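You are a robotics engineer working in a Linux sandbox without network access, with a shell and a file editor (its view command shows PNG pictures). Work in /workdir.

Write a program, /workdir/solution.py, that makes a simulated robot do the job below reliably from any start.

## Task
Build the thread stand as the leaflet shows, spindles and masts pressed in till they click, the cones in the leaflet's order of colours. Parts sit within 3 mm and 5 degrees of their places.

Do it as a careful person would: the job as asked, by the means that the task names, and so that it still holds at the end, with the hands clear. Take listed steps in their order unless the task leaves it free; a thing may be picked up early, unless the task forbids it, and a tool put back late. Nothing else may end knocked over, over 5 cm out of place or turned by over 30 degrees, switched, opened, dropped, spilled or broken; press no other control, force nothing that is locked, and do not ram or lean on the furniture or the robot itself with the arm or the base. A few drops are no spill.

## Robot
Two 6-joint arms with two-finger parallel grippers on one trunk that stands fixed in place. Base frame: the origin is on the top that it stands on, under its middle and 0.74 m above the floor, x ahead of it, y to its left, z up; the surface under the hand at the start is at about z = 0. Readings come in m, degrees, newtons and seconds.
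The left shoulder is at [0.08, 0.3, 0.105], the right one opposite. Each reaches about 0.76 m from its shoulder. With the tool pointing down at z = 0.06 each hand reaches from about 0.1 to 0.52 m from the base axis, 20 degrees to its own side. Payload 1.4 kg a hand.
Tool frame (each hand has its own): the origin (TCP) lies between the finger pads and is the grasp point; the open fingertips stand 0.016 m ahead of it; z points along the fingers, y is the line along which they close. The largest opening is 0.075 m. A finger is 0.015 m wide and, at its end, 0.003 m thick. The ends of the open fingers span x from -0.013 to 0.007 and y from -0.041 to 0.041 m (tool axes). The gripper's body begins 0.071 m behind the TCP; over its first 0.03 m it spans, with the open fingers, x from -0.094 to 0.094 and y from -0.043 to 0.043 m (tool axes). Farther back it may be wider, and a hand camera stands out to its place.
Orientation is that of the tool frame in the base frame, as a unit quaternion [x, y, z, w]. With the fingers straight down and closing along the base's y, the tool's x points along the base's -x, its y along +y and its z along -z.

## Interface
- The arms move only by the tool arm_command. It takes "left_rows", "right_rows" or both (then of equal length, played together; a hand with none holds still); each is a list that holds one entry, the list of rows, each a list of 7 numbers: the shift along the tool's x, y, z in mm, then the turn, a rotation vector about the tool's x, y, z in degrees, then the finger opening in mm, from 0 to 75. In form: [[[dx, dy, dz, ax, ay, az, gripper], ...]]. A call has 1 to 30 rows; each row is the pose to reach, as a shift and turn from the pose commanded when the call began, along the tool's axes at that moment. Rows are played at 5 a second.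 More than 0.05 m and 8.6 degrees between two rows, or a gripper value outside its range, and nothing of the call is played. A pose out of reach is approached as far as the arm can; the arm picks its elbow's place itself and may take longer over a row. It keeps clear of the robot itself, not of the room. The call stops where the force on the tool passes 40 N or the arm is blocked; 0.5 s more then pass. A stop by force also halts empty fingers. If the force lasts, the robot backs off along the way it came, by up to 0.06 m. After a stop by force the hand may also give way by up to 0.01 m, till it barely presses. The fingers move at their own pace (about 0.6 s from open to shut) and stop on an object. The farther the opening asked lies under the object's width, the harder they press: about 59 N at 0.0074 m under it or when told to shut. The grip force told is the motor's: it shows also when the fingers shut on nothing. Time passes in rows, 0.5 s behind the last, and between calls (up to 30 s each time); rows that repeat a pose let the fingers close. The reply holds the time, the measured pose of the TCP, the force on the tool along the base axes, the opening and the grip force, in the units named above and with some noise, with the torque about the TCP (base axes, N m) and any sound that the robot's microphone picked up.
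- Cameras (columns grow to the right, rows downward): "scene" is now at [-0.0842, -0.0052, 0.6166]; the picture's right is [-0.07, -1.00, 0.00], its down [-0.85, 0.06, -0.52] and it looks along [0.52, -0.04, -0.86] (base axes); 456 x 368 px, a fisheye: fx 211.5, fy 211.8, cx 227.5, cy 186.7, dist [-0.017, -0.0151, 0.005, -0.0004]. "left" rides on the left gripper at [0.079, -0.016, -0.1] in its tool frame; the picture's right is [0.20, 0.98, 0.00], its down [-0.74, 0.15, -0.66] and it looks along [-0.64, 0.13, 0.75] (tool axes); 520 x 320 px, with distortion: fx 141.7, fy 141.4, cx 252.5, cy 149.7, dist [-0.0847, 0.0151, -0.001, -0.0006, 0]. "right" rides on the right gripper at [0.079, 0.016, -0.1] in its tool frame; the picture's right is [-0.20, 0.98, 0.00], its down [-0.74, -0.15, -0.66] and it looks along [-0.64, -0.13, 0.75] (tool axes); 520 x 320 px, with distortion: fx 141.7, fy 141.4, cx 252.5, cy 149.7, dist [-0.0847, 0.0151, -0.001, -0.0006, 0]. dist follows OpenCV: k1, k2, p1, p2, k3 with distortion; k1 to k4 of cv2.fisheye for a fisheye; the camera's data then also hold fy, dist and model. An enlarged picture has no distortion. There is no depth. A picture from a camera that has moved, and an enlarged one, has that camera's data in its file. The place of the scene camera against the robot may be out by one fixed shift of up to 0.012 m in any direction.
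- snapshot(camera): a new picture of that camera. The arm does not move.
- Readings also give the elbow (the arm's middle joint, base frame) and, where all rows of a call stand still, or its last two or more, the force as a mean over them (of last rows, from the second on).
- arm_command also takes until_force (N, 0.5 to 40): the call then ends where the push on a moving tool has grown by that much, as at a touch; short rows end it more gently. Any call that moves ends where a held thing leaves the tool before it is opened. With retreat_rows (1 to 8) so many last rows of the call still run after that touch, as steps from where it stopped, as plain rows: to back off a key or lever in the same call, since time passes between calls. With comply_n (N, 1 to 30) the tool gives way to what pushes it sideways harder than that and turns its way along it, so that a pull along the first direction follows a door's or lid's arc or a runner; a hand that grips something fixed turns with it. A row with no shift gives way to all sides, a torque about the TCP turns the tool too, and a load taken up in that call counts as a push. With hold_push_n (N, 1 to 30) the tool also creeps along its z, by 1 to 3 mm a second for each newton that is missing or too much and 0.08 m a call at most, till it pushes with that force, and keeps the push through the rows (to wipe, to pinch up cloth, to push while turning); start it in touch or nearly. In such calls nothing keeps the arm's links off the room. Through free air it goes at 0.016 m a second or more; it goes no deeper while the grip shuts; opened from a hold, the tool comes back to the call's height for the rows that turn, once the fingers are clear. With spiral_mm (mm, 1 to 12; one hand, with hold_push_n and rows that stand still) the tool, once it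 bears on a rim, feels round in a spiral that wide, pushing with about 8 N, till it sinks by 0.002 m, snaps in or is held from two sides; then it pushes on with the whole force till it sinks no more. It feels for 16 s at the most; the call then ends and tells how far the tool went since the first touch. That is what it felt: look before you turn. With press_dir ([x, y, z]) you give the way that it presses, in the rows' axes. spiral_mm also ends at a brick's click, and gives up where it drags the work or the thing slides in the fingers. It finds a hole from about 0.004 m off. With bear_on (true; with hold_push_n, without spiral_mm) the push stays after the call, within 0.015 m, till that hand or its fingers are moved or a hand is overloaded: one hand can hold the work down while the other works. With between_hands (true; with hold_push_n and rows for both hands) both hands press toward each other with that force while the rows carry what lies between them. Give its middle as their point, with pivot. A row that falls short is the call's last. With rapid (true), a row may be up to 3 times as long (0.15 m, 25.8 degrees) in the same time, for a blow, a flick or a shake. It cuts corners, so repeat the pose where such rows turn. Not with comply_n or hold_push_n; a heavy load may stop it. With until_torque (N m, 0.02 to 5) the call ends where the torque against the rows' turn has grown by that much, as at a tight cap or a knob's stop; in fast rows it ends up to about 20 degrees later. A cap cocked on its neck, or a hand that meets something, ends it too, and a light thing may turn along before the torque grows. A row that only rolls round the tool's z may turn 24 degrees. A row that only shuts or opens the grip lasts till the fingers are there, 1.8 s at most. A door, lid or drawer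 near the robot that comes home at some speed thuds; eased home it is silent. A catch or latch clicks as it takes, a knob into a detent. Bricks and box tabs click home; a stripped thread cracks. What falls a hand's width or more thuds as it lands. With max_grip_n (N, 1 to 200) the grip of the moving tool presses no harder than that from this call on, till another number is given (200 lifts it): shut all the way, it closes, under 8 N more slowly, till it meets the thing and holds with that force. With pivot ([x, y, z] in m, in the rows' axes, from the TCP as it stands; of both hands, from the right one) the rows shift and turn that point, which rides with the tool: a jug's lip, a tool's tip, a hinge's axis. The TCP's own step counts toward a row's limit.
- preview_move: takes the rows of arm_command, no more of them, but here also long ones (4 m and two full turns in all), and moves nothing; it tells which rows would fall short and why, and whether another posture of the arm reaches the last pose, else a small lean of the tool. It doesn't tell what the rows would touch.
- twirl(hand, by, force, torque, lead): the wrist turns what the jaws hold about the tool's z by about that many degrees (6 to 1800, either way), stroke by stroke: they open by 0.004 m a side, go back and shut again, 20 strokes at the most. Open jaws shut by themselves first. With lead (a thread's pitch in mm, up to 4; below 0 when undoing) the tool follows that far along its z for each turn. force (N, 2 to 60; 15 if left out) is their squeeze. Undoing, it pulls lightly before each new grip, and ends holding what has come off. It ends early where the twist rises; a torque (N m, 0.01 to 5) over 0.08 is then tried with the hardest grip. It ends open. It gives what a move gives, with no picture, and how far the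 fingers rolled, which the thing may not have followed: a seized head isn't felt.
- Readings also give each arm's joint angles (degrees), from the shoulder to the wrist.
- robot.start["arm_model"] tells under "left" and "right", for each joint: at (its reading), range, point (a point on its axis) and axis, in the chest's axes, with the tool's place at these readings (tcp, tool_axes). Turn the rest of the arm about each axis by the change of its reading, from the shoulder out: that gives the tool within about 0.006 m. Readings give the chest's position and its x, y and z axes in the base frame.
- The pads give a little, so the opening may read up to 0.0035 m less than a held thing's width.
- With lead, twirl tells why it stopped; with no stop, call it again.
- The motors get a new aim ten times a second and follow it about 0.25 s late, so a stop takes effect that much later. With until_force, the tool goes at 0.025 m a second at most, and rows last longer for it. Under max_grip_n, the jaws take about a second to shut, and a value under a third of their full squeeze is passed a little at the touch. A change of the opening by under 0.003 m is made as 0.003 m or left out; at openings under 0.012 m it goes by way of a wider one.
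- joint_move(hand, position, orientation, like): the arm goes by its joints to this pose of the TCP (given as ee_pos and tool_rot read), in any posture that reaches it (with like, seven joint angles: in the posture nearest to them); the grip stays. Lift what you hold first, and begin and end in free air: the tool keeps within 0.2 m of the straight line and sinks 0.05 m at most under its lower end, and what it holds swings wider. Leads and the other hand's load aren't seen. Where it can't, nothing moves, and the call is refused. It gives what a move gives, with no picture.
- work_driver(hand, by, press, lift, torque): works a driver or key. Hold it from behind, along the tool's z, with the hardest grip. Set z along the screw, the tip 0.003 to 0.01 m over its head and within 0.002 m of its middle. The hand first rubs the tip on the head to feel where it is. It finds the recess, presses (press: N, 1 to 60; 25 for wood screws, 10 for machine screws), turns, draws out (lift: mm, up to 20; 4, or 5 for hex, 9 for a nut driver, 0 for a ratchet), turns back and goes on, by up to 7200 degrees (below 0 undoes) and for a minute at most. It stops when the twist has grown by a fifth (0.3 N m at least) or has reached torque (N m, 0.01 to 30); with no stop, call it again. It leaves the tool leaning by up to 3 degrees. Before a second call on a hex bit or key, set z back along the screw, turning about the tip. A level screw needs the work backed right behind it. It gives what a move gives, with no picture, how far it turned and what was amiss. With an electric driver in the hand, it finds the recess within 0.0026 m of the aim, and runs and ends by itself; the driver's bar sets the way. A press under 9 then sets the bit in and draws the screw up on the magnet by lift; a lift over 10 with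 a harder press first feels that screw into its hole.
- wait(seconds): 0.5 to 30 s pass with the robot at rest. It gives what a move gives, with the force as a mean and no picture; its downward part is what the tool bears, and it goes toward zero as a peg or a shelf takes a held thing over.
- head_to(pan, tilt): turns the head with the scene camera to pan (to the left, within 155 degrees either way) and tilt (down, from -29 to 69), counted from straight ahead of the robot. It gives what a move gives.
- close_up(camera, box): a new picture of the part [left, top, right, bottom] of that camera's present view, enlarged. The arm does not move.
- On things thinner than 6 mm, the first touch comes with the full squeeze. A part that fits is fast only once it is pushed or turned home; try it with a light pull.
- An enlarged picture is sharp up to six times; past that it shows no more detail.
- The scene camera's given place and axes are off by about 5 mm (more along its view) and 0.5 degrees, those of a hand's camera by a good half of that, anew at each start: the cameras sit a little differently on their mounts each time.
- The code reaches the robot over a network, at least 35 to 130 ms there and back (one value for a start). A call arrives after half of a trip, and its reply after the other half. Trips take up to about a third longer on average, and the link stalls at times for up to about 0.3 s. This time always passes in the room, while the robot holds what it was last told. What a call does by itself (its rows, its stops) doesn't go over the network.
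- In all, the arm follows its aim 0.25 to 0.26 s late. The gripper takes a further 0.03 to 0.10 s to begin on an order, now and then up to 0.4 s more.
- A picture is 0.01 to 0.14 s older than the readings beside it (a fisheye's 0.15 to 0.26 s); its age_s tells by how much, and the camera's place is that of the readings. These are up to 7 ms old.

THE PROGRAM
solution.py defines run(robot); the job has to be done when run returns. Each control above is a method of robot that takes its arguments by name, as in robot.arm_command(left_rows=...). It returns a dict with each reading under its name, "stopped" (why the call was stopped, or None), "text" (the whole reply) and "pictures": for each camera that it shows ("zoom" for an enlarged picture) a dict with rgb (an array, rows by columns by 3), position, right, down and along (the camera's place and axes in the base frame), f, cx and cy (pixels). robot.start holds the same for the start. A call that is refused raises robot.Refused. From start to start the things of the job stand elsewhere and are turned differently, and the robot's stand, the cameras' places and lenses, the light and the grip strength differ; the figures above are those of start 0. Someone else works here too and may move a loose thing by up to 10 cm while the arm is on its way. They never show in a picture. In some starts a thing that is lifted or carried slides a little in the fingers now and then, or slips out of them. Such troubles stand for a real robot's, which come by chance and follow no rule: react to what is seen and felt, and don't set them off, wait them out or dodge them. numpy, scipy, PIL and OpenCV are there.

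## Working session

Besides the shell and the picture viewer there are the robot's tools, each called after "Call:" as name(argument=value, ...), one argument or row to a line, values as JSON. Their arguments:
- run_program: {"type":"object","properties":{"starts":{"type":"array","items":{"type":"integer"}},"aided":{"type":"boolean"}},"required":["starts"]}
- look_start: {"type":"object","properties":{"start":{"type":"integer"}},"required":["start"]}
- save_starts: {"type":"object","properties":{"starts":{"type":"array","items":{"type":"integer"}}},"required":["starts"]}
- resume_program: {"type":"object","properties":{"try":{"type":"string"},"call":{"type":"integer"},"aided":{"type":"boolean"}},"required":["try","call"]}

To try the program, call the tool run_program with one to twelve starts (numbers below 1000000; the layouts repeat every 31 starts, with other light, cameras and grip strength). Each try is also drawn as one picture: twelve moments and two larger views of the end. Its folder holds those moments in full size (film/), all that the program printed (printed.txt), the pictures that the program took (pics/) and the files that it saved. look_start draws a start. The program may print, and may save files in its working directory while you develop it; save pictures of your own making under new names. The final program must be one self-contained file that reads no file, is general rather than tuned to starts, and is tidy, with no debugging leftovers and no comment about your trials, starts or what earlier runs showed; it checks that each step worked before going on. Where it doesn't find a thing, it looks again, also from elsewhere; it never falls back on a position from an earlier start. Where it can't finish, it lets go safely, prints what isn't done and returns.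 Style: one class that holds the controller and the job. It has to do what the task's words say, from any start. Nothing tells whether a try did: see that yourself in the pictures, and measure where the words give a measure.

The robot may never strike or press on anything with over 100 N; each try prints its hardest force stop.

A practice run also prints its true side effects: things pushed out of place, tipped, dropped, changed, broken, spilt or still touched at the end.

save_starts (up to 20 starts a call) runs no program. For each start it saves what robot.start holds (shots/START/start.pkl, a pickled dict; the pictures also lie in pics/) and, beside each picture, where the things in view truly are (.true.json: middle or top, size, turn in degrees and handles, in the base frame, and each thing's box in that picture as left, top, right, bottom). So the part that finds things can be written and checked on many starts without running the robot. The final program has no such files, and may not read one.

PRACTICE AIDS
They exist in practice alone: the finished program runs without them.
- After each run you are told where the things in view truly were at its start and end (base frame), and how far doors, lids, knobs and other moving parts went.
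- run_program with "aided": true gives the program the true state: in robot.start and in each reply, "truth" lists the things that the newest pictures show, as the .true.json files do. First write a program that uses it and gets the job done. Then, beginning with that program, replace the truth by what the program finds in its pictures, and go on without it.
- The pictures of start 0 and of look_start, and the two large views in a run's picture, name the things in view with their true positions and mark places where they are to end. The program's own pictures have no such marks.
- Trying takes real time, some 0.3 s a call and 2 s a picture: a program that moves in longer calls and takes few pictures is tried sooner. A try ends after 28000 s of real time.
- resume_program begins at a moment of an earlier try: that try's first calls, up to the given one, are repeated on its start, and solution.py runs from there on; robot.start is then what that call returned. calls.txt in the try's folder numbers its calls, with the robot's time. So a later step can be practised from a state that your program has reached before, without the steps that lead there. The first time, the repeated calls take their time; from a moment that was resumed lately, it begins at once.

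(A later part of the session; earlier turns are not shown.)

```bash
            im=v.rgb.copy(); _draw(v,f,im,(255,0,255)); c=np.zeros((456,im.shape[1],3),np.uint8); c[:im.shape[0]]=im; ims.append(c)
        NP[0]+=1; name='dbg/%04d_%03d_%s'%(NC[0],NP[0],thing.kind)
        cv2.imwrite(name+'.jpg',np.hstack(ims)[...,::-1])
        if KEEP: pickle.dump((packt([thing,f]),spread,packt(others),[pack(v) for v in views]),open(name+'.pkl','wb'))
        d=difference(f.T,thing.T); log('   fit',thing.kind,'d',d[:3]*1000,np.degrees(d[3:]),'m %.2f s %.2f'%(f.match,f.seen),'nv',len(views),'c',f.centre*1000,'lean %.1f'%f.lean,terr(f))
    return f
KEEP=True
NAMES={'spindle':'spindle','mast':'mast','holder':'cone holder','cone':'machine cone','bar':'guide bar'}
def terr(f):
    T=JOB[0].robot.truth
    if not T or not hasattr(JOB[0],'to_true'): return ''
    c=apply(JOB[0].to_true,f.centre); L=[(np.linalg.norm(np.array(t['centre'])-c),t) for t in T if t['name']==NAMES.get(f.kind)]
    if not L: return ''
    e,t=min(L,key=lambda x:x[0]); return 'TE %s %s'%(' '.join(str((c-t['centre'])*1000).split()),t['tilt']) if e<0.04 else 'TE none'
def wrapm(name,pre=None,post=None):
    f=getattr(Job,name)
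    def g(s,*a,**k):
        if pre: pre(s,*a,**k)
        t=time.process_time()
        r=f(s,*a,**k)
        if post: post(s,r,time.process_time()-t,*a,**k)
        return r
    setattr(Job,name,g)
def hd(T): return 'p%s hd %.0f tilt %.0f'%(' '.join(str((T[:3,3]*1000).round()).split()),heading(T[:3,2]),angle_between(T[:3,2],-UP))
def true_base(T):
    b=[t for t in T or [] if t['name']=='stand base']
    return pose([*b[0]['centre'][:2],0.03],turn(UP,b[0]['yaw']+90))@pose([0.0087,0,0]) if b else None
def pbase(s,r,t):
    tb=true_base(s.robot.truth or s.robot.start.get('truth'))
    if tb is not None: s.to_true=tb@inverse(s.base)
    log('base',s.base[:3,3]*1000,heading(s.base[:3,0]))
wrapm('find_base',post=pbase)
wrapm('calibrate_mount',post=lambda s,r,t,a:log('mount',a.hand,(a.mount-a.given_mount)[:3,3]*1000))
wrapm('read_leaflet',post=lambda s,r,t:log('colours',r))
wrapm('search',post=lambda s,r,t,o,a,k,c,n:[log('found',f.kind,f.colour,f.centre*1000,'lean %.0f match %.2f seen %.2f'%(f.lean,f.match,f.seen),terr(f)) for f in r])
def pplan(r): return 'cost %.1f %s %s lean %.0f grip %.0f/%.0f | take %.1f %s open %.0f | put %.1f %s'%(r.cost,r.arm.hand,' '.join(str((r.part.centre*1000).round()).split()),r.part.lean,angle_between(r.grip.T[:3,2],-UP),r.grip.T[2,3]*1000,r.take.cost,hd(r.take.T),r.take.opening*1000,r.put.cost,hd(r.put.T))
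wrapm('choose',post=lambda s,r,t,sl:log('=== ',r.part.kind,r.part.colour,'->',r.put.slot.name,'%.0fs'%t,pplan(r)))
wrapm('hover',pre=lambda s,a,*x:log('  hover',a.hand,x))
B0={}
wrapm('track_base',pre=lambda s,**k:B0.update(b=s.base),post=lambda s,r,t,**k:log('  track FAILED') if s.base is B0['b'] else log('  track',difference(s.base,B0['b'])[[0,1,5]]*1000) if abs(difference(s.base,B0['b'])).max()>0.0015 else None)
wrapm('register',pre=lambda s,a:B0.update(t=a.tool),post=lambda s,r,t,a:log('  reg',r,(a.tool-B0['t'])[:3,3]*1000,'%.0f'%getattr(a,'surprise',0)))
wrapm('settle',pre=lambda s,*a:B0.update(n=NC[0]),post=lambda s,r,t,a,T,P,tol:log('  settle',NC[0]-B0['n'],((apply(T,P)-apply(a.tool,P))*1000).ravel()))
def pglide(s,r,t,a,T,*x):
    P=s.guiding_points(a) if a.held else np.zeros((1,3)); log('  glide',T[:3,3]*1000,'err',((apply(a.tool,P)-apply(T,P))*1000).ravel(),'F',a.force,'w %.1f'%(a.width*1000))
wrapm('glide',post=pglide)
wrapm('travel',post=lambda s,r,t,a,T:log('  travel',a.hand,hd(T),'err',(a.tool-T)[:3,3]*1000,'%.1fs'%t))
wrapm('set_fingers',post=lambda s,r,t,a,o,**k:log('  fingers %.1f'%(a.width*1000)))
wrapm('aim',pre=lambda s,a,sl,*x:log('  AIM',sl.name))
def ppress(s,r,t,a,*x,**k):
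    import sys
    fr=sys._getframe(); names=[]
    while fr: names.append(fr.f_code.co_name); fr=fr.f_back
    DYN.append((NC[0],a.hand,joints_for(a.hand,a.command,clamp=True),a.q.copy(),a.sense.copy(),a.held and (a.held.kind,a.held.centre),[n for n in names if n in('settle','glide','travel','press','insert','aim','take','put','set_fingers')],a.in_step,a.force))
    if isinstance(CTX[0],Slot): sl=CTX[0]; log('   press',(apply(a.tool,s.guiding_points(a))[0]-(s.base@sl.T)[:3,3])*1000,'F',a.force,'w %.1f'%(a.width*1000))
wrapm('play',post=ppress)
wrapm('press',pre=lambda s,a,sl,*x:CTX.__setitem__(0,sl),post=lambda *a:CTX.__setitem__(0,''))
wrapm('stand_clear',pre=lambda s,a:CTX.__setitem__(0,''))
wrapm('inspect',pre=lambda s:CTX.__setitem__(0,'inspect'),post=lambda *a:CTX.__setitem__(0,''))
def report(job):
    r=job.robot.snapshot(camera='scene'); tb=true_base(r.get('truth'))
    if tb is not None:
        log('END',' | '.join('%s %s %s'%(t['name'].split()[-1],' '.join(str((apply(inverse(tb),t['centre'])*1000).round()).split()),t['tilt']) for t in r['truth'] if t['name'] in NAMES.values()))
    pickle.dump(DYN,open('dyn.pkl','wb'))
def run(robot):
    job=JOB[0]=Job(Rob(robot))
    try: job.run()
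    except Exception: log(traceback.format_exc()); _print('CRASH',traceback.format_exc()[-150:])
    report(job)
E
sh mk.sh; cat dev.py; cat t15.py | head -30
```

```text
1908 final.py
import glob,json,pickle,sys,os
for f in sorted(glob.glob('/workdir/src/[1-6]*.py')): exec(compile(open(f).read(),f,'exec'))
from mont import mont
np.set_printoptions(precision=4,suppress=True,linewidth=200)
def load(p):
    p=p[:-4] if p.endswith('.png') else p
    d=json.load(open(p+'.json')); d['rgb']=cv2.imread(p+'.png')[...,::-1].copy()
    return View(d)
def save(name,im,scale=1):
    im=np.clip(im,0,255).astype(np.uint8)
    if im.ndim==3: im=im[...,::-1]
    if scale!=1: im=cv2.resize(im,None,fx=scale,fy=scale,interpolation=cv2.INTER_CUBIC)
    cv2.imwrite('/workdir/view/'+name+'.png',im)
def last(k=1): return sorted(glob.glob('/workdir/runs/*'))[-k]
def survey_log(s,run='008'):
    d=pickle.load(open(f'/workdir/runs/{run}_start{s}/log.pkl','rb'))
    t=[t for t in d['truth'] if t['name']=='stand base'][0]
    base=pose([*t['centre'][:2],0.03],turn(UP,t['yaw']+90))@pose([0.0095,0,0])
    g=sight_base(View(d['base']),base,0.04)
    return d,base,g.view.T
def draw(view,thing,im,k=1,col=(255,0,255)):
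    for s in thing.solids:
        uv=(view.project(apply(thing.T,s.corners))+0.5)*k-0.5
        cv2.polylines(im,[np.round(cv2.convexHull(uv.astype(np.float32))*16).astype(np.int32)],True,col,1,cv2.LINE_AA,4)
def crop(view,things,k=4,pad=10,size=None,lines=True):
    im=cv2.resize(view.rgb,None,fx=k,fy=k,interpolation=cv2.INTER_CUBIC)
    if lines:
        for t in things: draw(view,t,im,k)
    uv=view.project(things[0].outline); lo=np.maximum((uv.min(0)-pad)*k,0).astype(int); hi=((uv.max(0)+pad)*k).astype(int)
    return im[lo[1]:hi[1],lo[0]:hi[0],::-1].copy()
from dev import *
import time,sys
ims=[]
for s in [int(a) for a in sys.argv[1:]]:
    d,base0,C=survey_log(s); sc=View(d['scene']); t0=time.time()
    gs=base_guesses(sc); g=sight_base(View(d['base']),gs[0],0.04)
    print(s)
    base=base0; white=white_of(View(d['base'],C),base)
    cover=list(HEAD_POST)
    for h in SIDE:
        T=pose([0.17,0.58*SIDE[h],0.36],tool_axes(68*SIDE[h],70)); cover+=arm_links(h,joints_for(h,T))
    views=[View(d[k],C,white) for k in d if k.startswith('tile') or k in('rack','base')]; allv=View(d['all'],C,white)
    for v in views+[allv]: v.cover=cover
    known=[Thing('base',base),Thing('leaflet',base@LEAFLET_PLACE,[LEAFLET]),Thing('keep',base@NEIGHBOURS[0][0],[NEIGHBOURS[0][1]])]
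    mat=Thing('mat',base,[MAT]); area=Thing('area',base,[OWN_AREA])
    floor=lambda p: MAT_Z if mat.distance(p*[1,1,0])<0.001 else 0.0
    for kind,col,n in [('rack',None,1),('bar',None,1)]+[('cone',c,1) for c in THREADS]+[('holder',None,5)]:
        part=Thing(kind,np.eye(4),colour=col); got=0; tried=0
        for p in patches(allv,part.colour,0.008,area,known[:3]):
            v=max(views,key=lambda v:min(*v.project(p),*(456-v.project(p))))
            if kind=='bar': v=views[0] if s in (1,3,8,14,16,18,0) else allv
            if kind=='rack': v=View(d['rack'],C,white); v.cover=cover
            f=identify(part,v,p,known,floor); tried+=1
            if f is None: continue
            known.append(f); got+=1
            e=min((np.linalg.norm(np.array(t['centre'])-f.centre),t['tilt']) for t in d['truth'])
            if kind=='rack': print('   rack',apply(inverse(base),f.centre),round(f.match,2))
            elif e[0]>0.004 or abs(e[1]-f.lean)>6 or f.match<0.5: print('  ',kind,part.colour,'err %.1f lean %.0f/%.0f match %.2f seen %.2f'%(e[0]*1000,f.lean,e[1],f.match,f.seen),f.centre)
            if got==n: break
        if got<n or tried>n: print('   got',kind,col,got,'tried',tried)
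```

```bash
cd /workdir && wc -l src/*.py debug.py && cat mk.sh && cat src/70_job.py
```

```text
   157 src/10_kin.py
    87 src/20_view.py
   174 src/30_base.py
   153 src/35_arm.py
   139 src/40_shapes.py
   153 src/50_fit.py
   149 src/55_find.py
   190 src/60_plan.py
   706 src/70_job.py
   106 debug.py
  2014 total
cd /workdir; cat src/*.py > final.py; if [ "$1" = final ]; then cp final.py solution.py; else cat final.py debug.py $1 > solution.py; fi; python3 -m py_compile solution.py; wc -l final.py


# ---------------------------------------------------------------- the job

class Hitch(Exception):
    """A step did not go as it should."""


class Slot:
    """A place for a part: its pose in the base's frame, and how far above it the part engages."""

    def __init__(self, name, kind, T, entry=0.0, colour=None):
        self.name, self.kind, self.T, self.entry, self.colour = name, kind, T, entry, colour or COLOUR_OF[kind]
        self.pressed = self.done = False

    def part(self, base):
        return Thing(self.kind, base @ self.T, colour=self.colour)


def stand_slots(colours):
    """The places on the stand, in the leaflet's order."""
    steps = [('spindle', SPINDLE_HOLES, -0.016, 0.016), ('holder', SPINDLE_HOLES, 0.0, 0.085),
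             ('cone', SPINDLE_HOLES, 0.0045, 0.08), ('mast', MAST_HOLES, -0.016, 0.016)]
    slots = [Slot(f'{kind} {k + 1}', kind, pose(hole + height * UP), entry, colours[k] if kind == 'cone' else None)
             for kind, holes, height, entry in steps for k, hole in enumerate(holes)]
    for slot in slots:
        slot.pressed = slot.colour == 'steel'
    return slots + [Slot('the guide bar', 'bar', pose(0.134 * UP), 0.018)]


SQUEEZE = {'spindle': 200, 'mast': 200, 'holder': 25, 'cone': 20, 'bar': 40}
PARKED = np.array([98.0, 12.0, 55.0, 80.0, 0.0, 0.0])
LOOKOUTS = [('right', 0.06, -0.28, 0), ('right', 0.09, -0.15, 70), ('right', -0.12, -0.3, -10), ('right', -0.2, -0.1, 80),
            ('left', 0.09, 0.2, -70), ('left', 0.03, 0.3, 0), ('left', -0.15, 0.4, 30), ('left', -0.2, 0.12, -80)]
ROUNDS = 60


class Job:
    def __init__(self, robot):
        self.robot = robot
        self.arms = [ArmState(hand, robot.start) for hand in ('right', 'left')]
        self.scene = self.base = self.bench = self.rack = None
        self.fixtures = HEAD_POST + [arm_links(hand, PARKED)[0] for hand in SIDE]
        self.loose, self.slots = [], []
        self.clicked = False

    # ------------------------------------------------------------ moving

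    def call(self, name, **arguments):
        reply = getattr(self.robot, name)(**arguments)
        for arm in self.arms:
            arm.update(reply)
        heard = [line for line in reply['text'].splitlines() if line.startswith('heard')]
        self.clicked |= any('snap' in line or 'click' in line for line in heard)
        return reply

    def play(self, arm, poses, **options):
        """Commands these poses, in rows short enough."""
        path = []
        for before, T in zip([arm.command] + poses, poses):
            distance, angle = gap(before, T)
            count = int(max(distance / 0.045, angle / 8)) + 1
            path += [blend(before, T, (k + 1) / count) for k in range(count)]
        for first in range(0, len(path), 30):
            steps = [inverse(arm.command) @ T for T in path[first:first + 30]]
            rows = [np.r_[1000 * D[:3, 3], np.degrees(rotvec(D[:3, :3])), 1000 * arm.opening].tolist() for D in steps]
            try:
                reply = self.call('arm_command', **{arm.hand + '_rows': [rows]}, **options)
            except self.robot.Refused as refusal:
                raise Hitch(f'a move was refused: {refusal}')
            arm.command = path[first:first + 30][-1]
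            if reply['stopped'] or 'out of reach' in reply['text']:
                arm.command, arm.in_step = arm.read.copy(), False
                if 'left the tool' in reply['text']:
                    arm.held = None
                raise Hitch(f"the {arm.hand} arm stopped: {reply['stopped'] or 'out of reach'}")

    def follow(self, arm, poses):
        """Takes the tool through these true poses; each joint's command leads by its friction."""
        q, commands = arm.q, []
        lead = joints_for(arm.hand, arm.command, clamp=True) - q
        for T in poses:
            before, q = q, arm.joints_to(T)
            lead = np.clip(np.clip(lead, -FRICTION, FRICTION) + 4 * (q - before), -FRICTION, FRICTION)
            commands.append(arm_chain(arm.hand, q + lead)[0])
        self.play(arm, commands + commands[-1:])

    def glide(self, arm, T, step=0.012):
        """Goes straight to T."""
        start = arm.tool
        distance, angle = gap(start, T)
        count = int(max(distance / step, angle / 4)) + 1
        self.follow(arm, [blend(start, T, (k + 1) / count) for k in range(count)])

    def travel(self, arm, T):
        """Goes to T round whatever is in the way."""
        points = hand_points(arm.hand, round(1000 * max(arm.width, arm.opening)))
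        if arm.held:
            points = np.vstack([points, apply(arm.held.T, arm.held.surface(0.008))])
        path = route(arm.hand, arm.tool, T, points, self.obstacles())
        self.follow(arm, [arm_chain(arm.hand, q)[0] for q in path[1:]])

    def settle(self, arm, T, points, tolerance):
        """Brings these points of the tool where pose T has them, moving as few joints as will do."""
        boost, last = np.zeros(6), np.zeros(6)
        weights = np.r_[np.tile([2 / tolerance, 2 / tolerance, 1000], len(points)), 170, 170, 125]
        for _ in range(8):
            now = arm.tool
            misses, twist = apply(T, points) - apply(now, points), difference(T, now)[3:]
            if (np.linalg.norm(misses[:, :2], axis=1).max() < tolerance and abs(misses[:, 2]).max() < 0.002
                    and np.linalg.norm(twist) < np.radians(1)):
                return
            _, origins, axes = arm_chain(arm.hand, arm.q)
            J = np.vstack([joint_twists(origins, axes, p)[:3] for p in apply(now, points)] + [axes.T])
            J, wanted, options = np.radians(J) * weights[:, None], np.r_[misses.ravel(), twist] * weights, []
            for use in np.array(list(product((True, False), repeat=6))[:-1]):
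                step = np.zeros(6)
                step[use] = np.linalg.lstsq(J[:, use], wanted, rcond=None)[0]
                options.append((((J @ step - wanted) ** 2).sum() + 0.01 * (J[:, use] ** 2).sum(), step))
            step = min(options, key=lambda option: option[0])[1]
            way, before = np.sign(step), arm.q
            boost = np.where(way == last, boost, 0)
            idle = np.clip(joints_for(arm.hand, arm.command, clamp=True) - before, -0.7 * FRICTION, 0.7 * FRICTION)
            q = before + np.where(way != 0, step + way * (FRICTION + boost), idle)
            self.play(arm, [arm_chain(arm.hand, np.clip(q, JOINT_LOW, JOINT_HIGH))[0]])
            boost, last = boost + 0.12 * ((arm.q - before) * way < 0.5 * abs(step)), way

    def set_fingers(self, arm, opening, **options):
        arm.opening = opening
        self.play(arm, [arm.command], **options)

    def regain_step(self, arm):
        """After a stop the commanded pose is not exactly known; a joint move on the spot sets it anew."""
        T = shifted(arm.read, 0.002 * UP)
        try:
            self.call('joint_move', hand=arm.hand, position=T[:3, 3].tolist(),
                      orientation=Rot.from_matrix(T[:3, :3]).as_quat().tolist())
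            arm.command, arm.in_step = T, True
        except self.robot.Refused:
            pass

    def rise(self, arm, height):
        start = arm.tool
        self.follow(arm, [arm_chain(arm.hand, raised(arm.hand, start, h))[0] for h in np.arange(0.01, height, 0.02)])
        if not arm.in_step:
            self.regain_step(arm)

    def hover(self, arm, point, yaw, tilt):
        """Goes to a point given in the workplace's frame; the hand leans more where it has to."""
        T = pose(apply(self.bench, point), tool_axes(yaw, tilt))
        self.travel(arm, arm_chain(arm.hand, raised(arm.hand, T, 0))[0])
        self.register(arm)

    def park(self, arm):
        T = arm_chain(arm.hand, PARKED * [SIDE[arm.hand], 1, 1, 1, 1, 1])[0]
        if gap(arm.tool, T)[0] > 0.04:
            self.travel(arm, T)

    # ------------------------------------------------------------ seeing

    def built(self):
        return [slot.part(self.base) for slot in self.slots if slot.done]

    def things(self, but=None):
        stand = [Thing('base', self.base)] + self.built() if self.base is not None else []
        return [t for t in stand + self.loose + ([self.rack] if self.rack else []) if t is not but]

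    def obstacles(self, but=None):
        return self.fixtures + self.things(but)

    def floor(self, point):
        """The height of what a thing at this place rests on."""
        supports = [Thing('mat', self.bench, [MAT]), Thing('base', self.base)] + ([self.rack] if self.rack else [])
        return max([0.0] + [t.outline[:, 2].max() for t in supports if t.distance(np.r_[point[:2], MAT_Z]) < 0.001])

    def zoom(self, arm, points, margin=0.0):
        """An enlarged picture of these points, by this arm's camera or, for None, by the scene camera."""
        wide = View(arm.lens, arm.camera_at(arm.q)[0]) if arm else self.scene
        points = np.array([p + d for p in points for d in margin * np.vstack([np.eye(3), -np.eye(3)])])
        points = points[(points - wide.eye) @ wide.T[:3, 2] > 0.5 * np.linalg.norm(points - wide.eye, axis=1)]
        if len(points) == 0:
            return None
        uv = np.clip(wide.project(points), 0, [wide.w, wide.h])
        box = np.r_[np.floor(uv.min(0)), np.ceil(uv.max(0))].astype(int)
        if min(box[2:] - box[:2]) < 8:
            return None
        picture = self.robot.close_up(camera=arm.hand if arm else 'scene', box=box.tolist())['pictures']['zoom']
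        view = View(picture, wide.T, arm.white if arm else self.scene.white)
        view.cover = list(HEAD_POST)
        for other in self.arms:
            solids, links = hand_solids(other.hand, other.width), arm_links(other.hand, other.q + np.degrees(other.x[:6]))
            view.cover += [Thing('robot', other.tool, solids[:7] if other is arm else solids)]
            view.cover += links[:2] if other is arm else links
        return view

    def sight(self, guess, reaches):
        """The base's pose near this guess, as the scene camera sees it, or None."""
        view = self.zoom(None, apply(guess, BASE_CORNERS), 0.015 + reaches[0])
        sighting = view and next(filter(None, (sight_base(view, guess, reach) for reach in reaches)), None)
        if sighting is None or sighting.marks < 3:
            return None

        def misses(x):
            return sighting.misses(self.scene.T, nudged(guess, np.array([x[0], x[1], 0, 0, 0, x[2]])))
        x = least_squares(misses, np.zeros(3), x_scale=0.01, loss='soft_l1', f_scale=0.4).x
        return nudged(guess, np.array([x[0], x[1], 0, 0, 0, x[2]])) if np.median(abs(misses(x))) < 0.5 else None

    def track_base(self, far=False):
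        """Finds where the base lies now; with `far` also where it has been moved a long way."""
        base = self.sight(self.base, (0.006, 0.02))
        if base is None and far:
            base = next(filter(lambda T: T is not None, (self.sight(T, (0.03,)) for T in base_guesses(self.overview()))), None)
        if base is not None:
            self.base = base

    def register(self, arm):
        """Lets the hand's camera see the base, to learn where the hand truly is."""
        view = self.zoom(arm, apply(self.base, BASE_TOP), 0.012)
        if view is None:
            return False
        sighting = sight_base(view, self.base, min(0.05, 2.5 * arm.doubt(self.base[:3, 3]) + 0.004))
        if sighting is None or not arm.learn(arm.joints_of(view.data), sighting.view.T, sighting.information(self.base)):
            return False
        if arm.white is None:
            arm.white = white_of(sighting.view, self.base)
        return True

    def views_of(self, arm, thing, margin):
        views = [self.zoom(camera, thing.points(), margin) for camera in ([arm, None] if arm else [None])]
        return [view for view in views if view]

    def look_at(self, part, arm=None):
        """The loose part as it lies now, or None if it is not there."""
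        views, others = self.views_of(arm, part, 0.02), self.things(part)
        found = fit(part, views, resting_spread(part, 0.005), others)
        if arm and (part.lean > 25 or found.match < 0.45):
< truncated lines 266-447 >
...n entries]) * along

    def way_to(self, slots, but, arm, grip, bound):
        """The cheapest way to bring a part in this grip to one of the slots; each comes with its price."""
        best, obstacles = None, self.obstacles(but)
        for slot, price in slots:
            if slot.entry and not grip.camera_below and slot.kind != 'bar':
                continue
            way = best_way(arm, slot.part(self.base), grip.eased() if slot.kind == 'holder' and not slot.entry
                           and slot.T[2, 2] > 0.9 else grip, (slot.entry + 0.018 if slot.entry else 0.04) * UP,
                           obstacles, bound - price, self.scene.eye if slot.entry else None, slot.pressed)
            if way:
                bound = way.cost + price
                best = way._replace(cost=bound, slot=slot)
        return best

    def plan(self, part, onward, arms, but=None, bound=NEVER):
        """The cheapest plan to take the part and to put it where `onward` finds a way."""
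        best, obstacles, lift = None, self.obstacles(but or part), self.lift_for(part)
        for grip, arm in product(grips(part.kind), arms):
            take = grip.cost < bound and best_way(arm, part, grip, lift, obstacles, bound - grip.cost)
            put = take and onward(arm, grip, bound - grip.cost - take.cost)
            if put:
                bound = grip.cost + take.cost + put.cost
                best = Plan(bound, arm, part, grip, take, put, onward)
        return best

    def spots(self, part, lying):
        """Free, level places within easy reach where the part may be set down."""
        if part.kind in RODS and not lying:
            sockets = [self.rack.T @ pose(socket) for kind, socket in RACK_SOCKETS if self.rack and kind == part.kind]
            return [Slot('the rack', part.kind, inverse(self.base) @ T, 0.018) for T in sockets
                    if all(gap(T, t.T)[0] > 0.01 for t in self.loose)]
        others, spots = [t for t in self.obstacles(part) if t.kind != 'ground'], []
        places = grid(np.arange(-0.28, 0.16, 0.02), np.arange(-0.36, 0.52, 0.02), MAT_Z - BASE_Z).reshape(-1, 3)
        to_edge = abs(Block(*zip(MAT.low[:2], MAT.high[:2]), (-1, 1)).distance(places))
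        places = apply(self.bench, places[to_edge > 0.03])
        reach = np.min([abs(np.linalg.norm((places - arm_foot(hand))[:, :2], axis=1) - 0.31) for hand in SIDE], axis=0)
        room = np.min([t.distance(places + 0.01 * UP) for t in others], axis=0)
        merit = np.minimum(room, 0.09) - 0.3 * np.maximum(reach - 0.04, 0)
        for _ in range(4):
            place = places[np.argmax(merit)]
            merit[np.linalg.norm(places - place, axis=1) < 0.11] = -1
            turns = resting_turns(part.kind, heading(self.bench[:3, 1]))
            for R in turns[1::2] if lying and part.kind != 'bar' else turns[:1] if part.kind != 'bar' else turns:
                height = self.floor(place) - ((part.corners - part.middle) @ R.T)[:, 2].min()
                there = part.at(pose(np.r_[place[:2], height] - R @ part.middle, R))
                if min(t.distance(there.points()).min() for t in others) > 0.015:
                    spots.append(Slot('a free place', part.kind, inverse(self.base) @ there.T, colour=part.colour))
        return spots

    def detour(self, part, onward, bound):
        """A plan that sets the part down where it is better to take: standing if it can, else lying."""
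        for lying in (False, True):
            priced = []
            for spot in self.spots(part, lying):
                then = self.plan(spot.part(self.base), onward, self.arms, part, min([bound] + [p + 4 for _, p in priced]))
                priced += [(spot, 3 + then.cost)] if then else []
            aside = partial(self.way_to, sorted(priced, key=lambda p: p[1]), part)
            plan = self.plan(part, aside, self.arms, bound=bound) if priced else None
            if plan and plan.cost < 25 or lying:
                return plan
            bound = plan.cost if plan else bound
            onward = onward if part.kind in RODS + ('bar',) else aside

    def choose(self, slots):
        """The plan for the next part of this step. What lies on the base is in the way, and goes first."""
        parts = [t for t in self.loose if t.kind == slots[0].kind]
        in_way = [t for t in parts if Thing('base', self.base).distance(t.points()).min() < 0.003 and t.centre[2] > BASE_Z]
        options = []
        for part in sorted(in_way or parts, key=lambda t: (t.lean < 45) == (t.kind == 'cone')):
            free = [slot for slot in slots if slot.colour == part.colour and all(
                t is part or t.distance(slot.part(self.base).points(0.01)).min() > 0.002 for t in self.loose)]
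            onward = partial(self.way_to, [(slot, 0.0) for slot in free[:1]], part)
            plan = self.plan(part, onward, self.arms) if free else None
            if plan and plan.cost < 5:
                return plan
            options.append((plan.cost if plan else NEVER, part, onward, plan))
        for cost, part, onward, plan in sorted(options, key=lambda option: option[0]):
            plan = cost > 9 and self.detour(part, onward, cost) or plan
            if plan:
                return plan
        raise Hitch(f'there is no way to take a {slots[0].kind}')

    # ------------------------------------------------------------ handling

    def approach(self, plan):
        """Brings the open hand near the part and looks at it. Gives the plan for the part as it lies now."""
        arm = plan.arm
        for _ in range(4):
            arm.opening = arm.loose_opening = plan.take.opening
            self.travel(arm, shifted(plan.take.T, plan.take.free))
            self.register(arm)
            before, part = plan.part, self.look_at(plan.part, arm)
            self.replace(before, part)
            if part is None:
                raise Hitch(f'a {before.kind} is not where it was')
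            onward = partial(self.way_to, plan.onward.args[0], part)
            if gap(before.T, part.T)[0] < 0.006 and gap(before.T, part.T)[1] < 7:
                take = plan.take._replace(T=part.T @ inverse(before.T) @ plan.take.T)
                return plan._replace(part=part, take=take, onward=onward)
            plan = self.plan(part, onward, [arm], bound=plan.cost + 6)
            if plan is None:
                raise Hitch(f'a {part.kind} lies otherwise than thought')
        raise Hitch(f'a {part.kind} does not keep still')

    def take(self, plan):
        """Grips the part and lifts it. The fingertips touch the ground beside a lying rod."""
        arm, part, T = plan.arm, plan.part, plan.take.T
        self.glide(arm, shifted(T, 0.75 * plan.take.free))
        if part.kind in RODS and part.lean > 45:
            self.settle(arm, shifted(T, 0.15 * plan.take.free), np.zeros((1, 3)), 0.0015)
            self.glide(arm, shifted(T, -0.004 * UP), 0.004)
        else:
            self.glide(arm, T)
            self.settle(arm, T, np.zeros((1, 3)), 0.0015)
        self.set_fingers(arm, 0.0, max_grip_n=SQUEEZE[part.kind])
        self.replace(part, None)
        if not 0.5 * plan.grip.width < arm.width < plan.grip.width + 0.005:
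            arm.shunned.append(T)
            raise Hitch(f'the fingers did not close on the {part.kind}')
        held, grip = inverse(arm.tool) @ part.T, inverse(part.T) @ T
        R = swing(held[:3, :3] @ grip[:3, 1], [0, 1, 0]) @ held[:3, :3]
        arm.held = part.at(pose(apply(held, grip[:3, 3]) * [1, 0, 1] - R @ grip[:3, 3], R))
        self.glide(arm, shifted(arm.tool, plan.take.carry))

    def tool_for(self, arm, goal, near):
        """The tool's pose that puts the held part at `goal`, turned about its axis to lie nearest to `near`."""
        spin = heading((inverse(goal) @ near @ arm.held.T)[:3, 0])
        if arm.held.kind == 'bar':
            spin = 180 * round(spin / 180)
        return goal @ pose([0, 0, 0], turn(UP, spin)) @ inverse(arm.held.T)

    def guiding_points(self, arm):
        return apply(arm.held.T, MAST_HOLES if arm.held.kind == 'bar' else np.zeros((1, 3)))

    def height_over(self, arm, slot):
        return float((apply(arm.tool, self.guiding_points(arm)) - (self.base @ slot.T)[:3, 3])[:, 2].max())

    def aim(self, arm, slot, way, goal, height):
        """Holds the part exactly this high over `goal`, by sight."""
        tolerance = 0.0015 if slot.kind == 'cone' else 0.0006
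        for attempt in range(5):
            self.register(arm)
            if not self.gauge(arm):
                raise Hitch(f'{slot.name} is not to be seen in the fingers')
            T = shifted(self.tool_for(arm, goal, way.T), height * UP)
            points = self.guiding_points(arm)
            misses = apply(T, points) - apply(arm.tool, points)
            if attempt and np.linalg.norm(misses[:, :2], axis=1).max() < 1.6 * tolerance and abs(misses[:, 2]).max() < 0.003:
                return
            if abs(misses).max() > 0.004:
                self.glide(arm, T)
            if attempt:
                self.settle(arm, T, points, tolerance)

    def press(self, arm, slot, way):
        """Pushes a rod straight down, harder and harder, till it clicks."""
        seat, self.clicked = self.tool_for(arm, self.base @ slot.T, way.T), False
        for force in range(6, 34, 3):
            height = self.height_over(arm, slot)
            if self.clicked or height < -0.008:
                break
            q = pushing(arm.hand, arm.joints_to(shifted(seat, height * UP)), arm.held.T[:3, 3], force)
            self.play(arm, [arm_chain(arm.hand, np.clip(q, JOINT_LOW + 0.5, JOINT_HIGH - 0.5))[0]] * 2)
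        self.play(arm, [blend(arm.command, arm.read, t) for t in (0.4, 0.7, 0.9)])
        return self.clicked

    def insert(self, arm, way):
        """Puts the held part into or onto its place. After a miss it aims anew, and a little to the sides."""
        slot = way.slot
        along = unit((self.base @ slot.T)[:3, 3] * [1, 1, 0] - self.scene.eye * [1, 1, 0])
        across = cross(UP, along)
        for offset in (0, 0, along, -along, 0, across, -across, 2 * along, -2 * along):
            self.track_base()
            goal = shifted(self.base @ slot.T, 0.001 * offset)
            self.aim(arm, slot, way, goal, slot.entry + 0.004)
            seat, self.clicked = self.tool_for(arm, goal, way.T), False
            self.glide(arm, shifted(seat, (slot.entry - 0.01) * UP), 0.004)
            if self.height_over(arm, slot) < slot.entry - 0.0055:
                if slot.pressed:
                    if self.clicked or self.press(arm, slot, way):
                        return
                else:
                    self.glide(arm, shifted(seat, 0.0005 * UP), 0.007)
                    if self.height_over(arm, slot) < 0.008:
                        return
            self.glide(arm, shifted(seat, (slot.entry + 0.008) * UP), 0.007)
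        raise Hitch(f'{slot.name} does not go in')

    def put(self, arm, onward):
        """Brings the held part to where `onward` finds a way, and lets it go there."""
        def find_way():
            return onward(arm, Grip(inverse(arm.held.T), arm.width + 0.0015), NEVER)
        way = find_way()
        if way:
            self.travel(arm, shifted(way.T, way.carry))
            self.register(arm)
            before = arm.held.T
            if self.gauge(arm) and (gap(before, arm.held.T)[0] > 0.006 or gap(before, arm.held.T)[1] > 6):
                way = find_way()
                if way:
                    self.travel(arm, shifted(way.T, way.carry))
        if way is None:
            raise Hitch(f'the {arm.held.kind} cannot be put down in this grip')
        try:
            if way.slot.entry:
                self.insert(arm, way)
            else:
                self.glide(arm, way.T, 0.006)
        except Hitch:
            arm.shunned.append(way.T)
            raise
        arm.held, way.slot.done = None, True
        self.set_fingers(arm, way.opening)
        self.glide(arm, shifted(arm.tool, way.free))

    def carry_out(self, plan):
        """Takes a part and puts it in its place; if that fails with the part in the hand, it is set down."""
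        arm = plan.arm
        try:
            plan = self.approach(plan)
            self.take(plan)
            self.put(arm, plan.onward)
        except Hitch as hitch:
            print(f'trying again: {hitch}')
        for aside in (False, True):
            try:
                if arm.held:
                    self.rise(arm, 0.04)
                    spots = [(spot, 0.0) for lying in (False, True) for spot in self.spots(arm.held, lying)] if aside else []
                    self.put(arm, partial(self.way_to, spots, None) if aside else plan.onward)
            except Hitch as hitch:
                print(f'trying again: {hitch}')
        self.stand_clear(arm)

    def stand_clear(self, arm):
        """Opens the hand, lifts it off whatever it is at, and takes the arm out of the way."""
        for _ in range(3):
            try:
                if arm.opening < arm.loose_opening and arm.opening < 0.001 or not arm.in_step:
                    if arm.held:
                        part = arm.held.at(arm.tool @ arm.held.T)
                        self.glide(arm, shifted(arm.tool, (self.floor(part.centre) - part.outline[:, 2].min()) * UP))
                    arm.held = None
                    self.set_fingers(arm, arm.loose_opening)
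                    self.rise(arm, 0.08)
                return self.park(arm)
            except Hitch as hitch:
                arm.held = None
                print(f'trying again: {hitch}')

    # ------------------------------------------------------------ the whole

    def build(self):
        stuck = 0
        for _ in range(ROUNDS):
            self.track_base(far=True)
            self.inspect()
            waiting = [slot for slot in self.slots if not slot.done]
            if not waiting or stuck > 2:
                return
            kind = waiting[0].kind
            try:
                self.survey()
                self.seek([kind])
                plan = self.choose([slot for slot in waiting if slot.kind == kind])
            except Hitch as hitch:
                print(f'looking again: {hitch}')
                self.loose, stuck = [t for t in self.loose if t.kind != kind], stuck + 1
                for arm in self.arms:
                    self.stand_clear(arm)
                continue
            self.carry_out(plan)

    def run(self):
        try:
            self.prepare()
            self.build()
        except Hitch as hitch:
            print(f'giving up: {hitch}')
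        for arm in self.arms:
            self.stand_clear(arm)
        waiting = [slot.name for slot in self.slots if not slot.done]
        print('not done: ' + ', '.join(waiting or ['the stand']) if waiting or not self.slots else 'the stand is built')


def run(robot):
    Job(robot).run()
```

```bash
cd /workdir && sed -n 262,452p src/70_job.py
```

```text
                break
        return sorted(found, key=lambda t: -t.match)[:max(count, 0)]

    def overview(self, arm=None):
        return self.zoom(arm, apply(self.bench, OWN_AREA.surface(0.05)))

    def missing(self, kind, colour=None):
        """How many such parts are neither on the stand nor known to lie anywhere."""
        return (sum(slot.kind == kind and colour in (None, slot.colour) for slot in self.slots)
                - sum(thing.kind == kind and colour in (None, thing.colour) for thing in self.things()))

    def search_rack(self, overview):
        """Finds the rack, and the rods that stand in it."""
        racks = [self.rack and self.look_at(self.rack)]
        self.rack = None
        self.rack = racks[0] or next(iter(self.search(overview, None, 'rack', None, 1)), None)
        for kind, socket in RACK_SOCKETS if self.rack else ():
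            rod = Thing(kind, self.rack.T @ pose(socket))
            if self.missing(kind) > 0 and all(gap(t.T, rod.T)[0] > 0.01 for t in self.loose):
                self.replace(rod, self.look_at(rod))

    def search_rods(self, arm):
        """Looks for rods that lie about."""
        pass

    def survey(self, arm=None):
        """Checks that the loose parts are where they were, and looks for those that are missing."""
        overview = self.overview(arm)
        if overview is None:
            return
        for part in [t for t in self.loose if t.colour != 'steel' and arm is None]:
            now = fit(part, [overview], resting_spread(part, 0.002), self.things(part), 1)
            if now.seen > 0.3 and (now.match < 0.3 or gap(now.T, part.T)[0] > 0.006):
                self.replace(part, self.look_at(part))
        for kind, colour in [('bar', None), ('holder', None)] + [('cone', colour) for colour in THREADS]:
            self.loose += self.search(overview, arm, kind, colour, self.missing(kind, colour))
        if arm is None and max(map(self.missing, RODS)) > 0:
            self.search_rack(overview)
        self.search_rods(arm)

    def seek(self, kinds):
        """Looks round with the hands' cameras till no part of these kinds is missing."""
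        for hand, x, y, yaw in LOOKOUTS:
            if max(map(self.missing, kinds)) <= 0:
                break
            arm, other = sorted(self.arms, key=lambda a: a.hand != hand)
            self.park(other)
            self.hover(arm, [x, y, 0.21], yaw, 25)
            self.survey(arm)
        for arm in self.arms:
            self.park(arm)

    def replace(self, part, now):
        self.loose = [t for t in self.loose if t is not part] + ([now] if now else [])

    def inspect(self):
        """Looks whether the uppermost parts sit in their places. One that is caught out of it counts as loose."""
        done = [slot for slot in self.slots if slot.done]
        if not done:
            return
        view = self.zoom(None, np.vstack([part.outline for part in self.built()]), 0.015)
        for k, slot in enumerate(done):
            if any(np.allclose(slot.T[:2, 3], later.T[:2, 3]) and later.kind != 'bar' for later in done[k + 1:]):
                continue
            part = slot.part(self.base)
            now = fit(part, [view], motions([0.001, 0.001, 0.003], [2, 2, 0.3]), self.things(), 2)
            if not seated(now, part):
                now = fit(part, self.views_of(None, part, 0.05), motions([0.002, 0.002, 0.015], [5, 5, 1]), self.things())
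                slot.done = seated(now, part) or now.seen < 0.2
                if not slot.done and now.match > 0.45:
                    self.loose.append(now)

    def gauge(self, arm):
        """Measures how the part lies in the fingers."""
        for widen in (1, 3):
            tool = arm.tool
            part = arm.held.at(tool @ arm.held.T)
            spread = motions(np.array([0.002 * widen, 0.0007, 0.002 * widen]), [0.7, 2.5 * widen, 0.7], tool[:3, :3],
                             tool[:3, 3], part.centre)
            found = fit(part, self.views_of(arm, part, 0.008 * widen), spread)
            if found.match > (0.25 if part.kind == 'holder' else 0.4):
                arm.held = found.at(inverse(tool) @ found.T)
                return True
        return False

    # ------------------------------------------------------------ getting ready

    def calibrate_mount(self, arm):
        """Finds how the camera sits on the hand, by the fingertips against the wall."""
        for yaw in (10, -10, 25):
            yaw *= SIDE[arm.hand]
            self.travel(arm, pose(arm_foot(arm.hand) + turn(UP, yaw) @ [0.3, 0, 0.32], tool_axes(yaw, 78)))
            view = self.zoom(arm, apply(arm.tool, fingertips(arm.width)), 0.014)
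            mount = mount_from_fingertips(View(view.data, arm.given_mount), arm.width)
            if mount is not None:
                arm.mount = mount
                return

    def find_base(self):
        for pan, tilt in ((-5, 55), (15, 55), (-25, 50)):
            self.call('head_to', pan=pan, tilt=tilt)
            self.scene = View(self.robot.snapshot(camera='scene')['pictures']['scene'])
            for guess in base_guesses(self.scene):
                sighting = sight_base(self.zoom(None, apply(guess, BASE_CORNERS), 0.03), guess, 0.04)
                if sighting and sighting.marks >= 9:
                    self.base = level_frame(self.scene.T @ inverse(sighting.view.T) @ guess)
                    self.scene = self.scene.moved(self.base @ inverse(guess) @ sighting.view.T)
                    sighting = sight_base(self.zoom(None, apply(self.base, BASE_CORNERS), 0.015), self.base, 0.006)
                    self.scene = View(self.scene.data, sighting.view.T, white_of(sighting.view, self.base))
                    return
        raise Hitch('the base is not to be seen')

    def read_leaflet(self):
        leaflet = next(t for t in self.fixtures if t.kind == 'leaflet')
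        for points in (apply(leaflet.T, LEAFLET_CONES.reshape(-1, 3)), leaflet.outline):
            order = colour_order(self.zoom(None, points, 0.02), leaflet.T)
            if order:
                return order
        raise Hitch('the colours on the leaflet could not be read')

    def calibrate_arm(self, arm):
        """Shows the base to the hand's camera from several sides."""
        side = SIDE[arm.hand]
        for place, yaw, tilt in (([0.0, 0.05, 0.24], 0, 35), ([0.0, -0.03, 0.19], 25, 40), ([0.05, 0.1, 0.19], -20, 25),
                                 ([0.0, 0.0, 0.16], 0, 25)):
            point = np.array(place) * [1, side, 1]
            self.hover(arm, point, heading(apply(self.bench, point) - arm_foot(arm.hand)) + yaw * side, tilt)
        self.park(arm)
        if arm.white is None:
            raise Hitch(f'the {arm.hand} camera does not see the base')

    def prepare(self):
        for arm in self.arms:
            self.rise(arm, 0.2)
            self.calibrate_mount(arm)
            self.park(arm)
        self.find_base()
        self.bench = self.base
        self.fixtures += [Thing('ground', np.eye(4), [Block((-0.3, 1), (-1, 1), (-0.2, 0))]),
                          Thing('ground', self.bench, [MAT]), Thing('rest', self.bench, BAR_REST),
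                          Thing('leaflet', self.bench @ LEAFLET_PLACE, [LEAFLET])]
        self.fixtures += [Thing('leaflet', self.bench @ T, [block]) for T, block in NEIGHBOURS]
        self.slots = stand_slots(self.read_leaflet())
        self.survey()
        for arm in self.arms:
            self.calibrate_arm(arm)
        self.seek(SQUEEZE)

    # ------------------------------------------------------------ choosing

    def lift_for(self, part):
        """The straight way by which a part comes free of what it stands in or on."""
        foot = apply(inverse(self.base), part.T[:3, 3])
        entries = [slot.entry + slot.T[2, 3] - foot[2] for slot in self.slots
                   if slot.kind == part.kind and np.linalg.norm(foot[:2] - slot.T[:2, 3]) < 0.01 and part.lean < 30]
        along = part.T[:3, 2] if part.kind in RODS and part.lean < 30 else UP
        return max([0.04] + [entry + 0.018 for entry in entries]) * along

    def way_to(self, slots, but, arm, grip, bound):
        """The cheapest way to bring a part in this grip to one of the slots; each comes with its price."""
        best, obstacles = None, self.obstacles(but)
        for slot, price in slots:
            if slot.entry and not grip.camera_below and slot.kind != 'bar':
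                continue
            way = best_way(arm, slot.part(self.base), grip.eased() if slot.kind == 'holder' and not slot.entry
                           and slot.T[2, 2] > 0.9 else grip, (slot.entry + 0.018 if slot.entry else 0.04) * UP,
                           obstacles, bound - price, self.scene.eye if slot.entry else None, slot.pressed)
            if way:
                bound = way.cost + price
                best = way._replace(cost=bound, slot=slot)
        return best

    def plan(self, part, onward, arms, but=None, bound=NEVER):
        """The cheapest plan to take the part and to put it where `onward` finds a way."""
        best, obstacles, lift = None, self.obstacles(but or part), self.lift_for(part)
        for grip, arm in product(grips(part.kind), arms):
            take = grip.cost < bound and best_way(arm, part, grip, lift, obstacles, bound - grip.cost)
            put = take and onward(arm, grip, bound - grip.cost - take.cost)
            if put:
                bound = grip.cost + take.cost + put.cost
                best = Plan(bound, arm, part, grip, take, put, onward)
        return best

    def spots(self, part, lying):
        """Free, level places within easy reach where the part may be set down."""
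        if part.kind in RODS and not lying:
            sockets = [self.rack.T @ pose(socket) for kind, socket in RACK_SOCKETS if self.rack and kind == part.kind]
            return [Slot('the rack', part.kind, inverse(self.base) @ T, 0.018) for T in sockets
                    if all(gap(T, t.T)[0] > 0.01 for t in self.loose)]
        others, spots = [t for t in self.obstacles(part) if t.kind != 'ground'], []
        places = grid(np.arange(-0.28, 0.16, 0.02), np.arange(-0.36, 0.52, 0.02), MAT_Z - BASE_Z).reshape(-1, 3)
```

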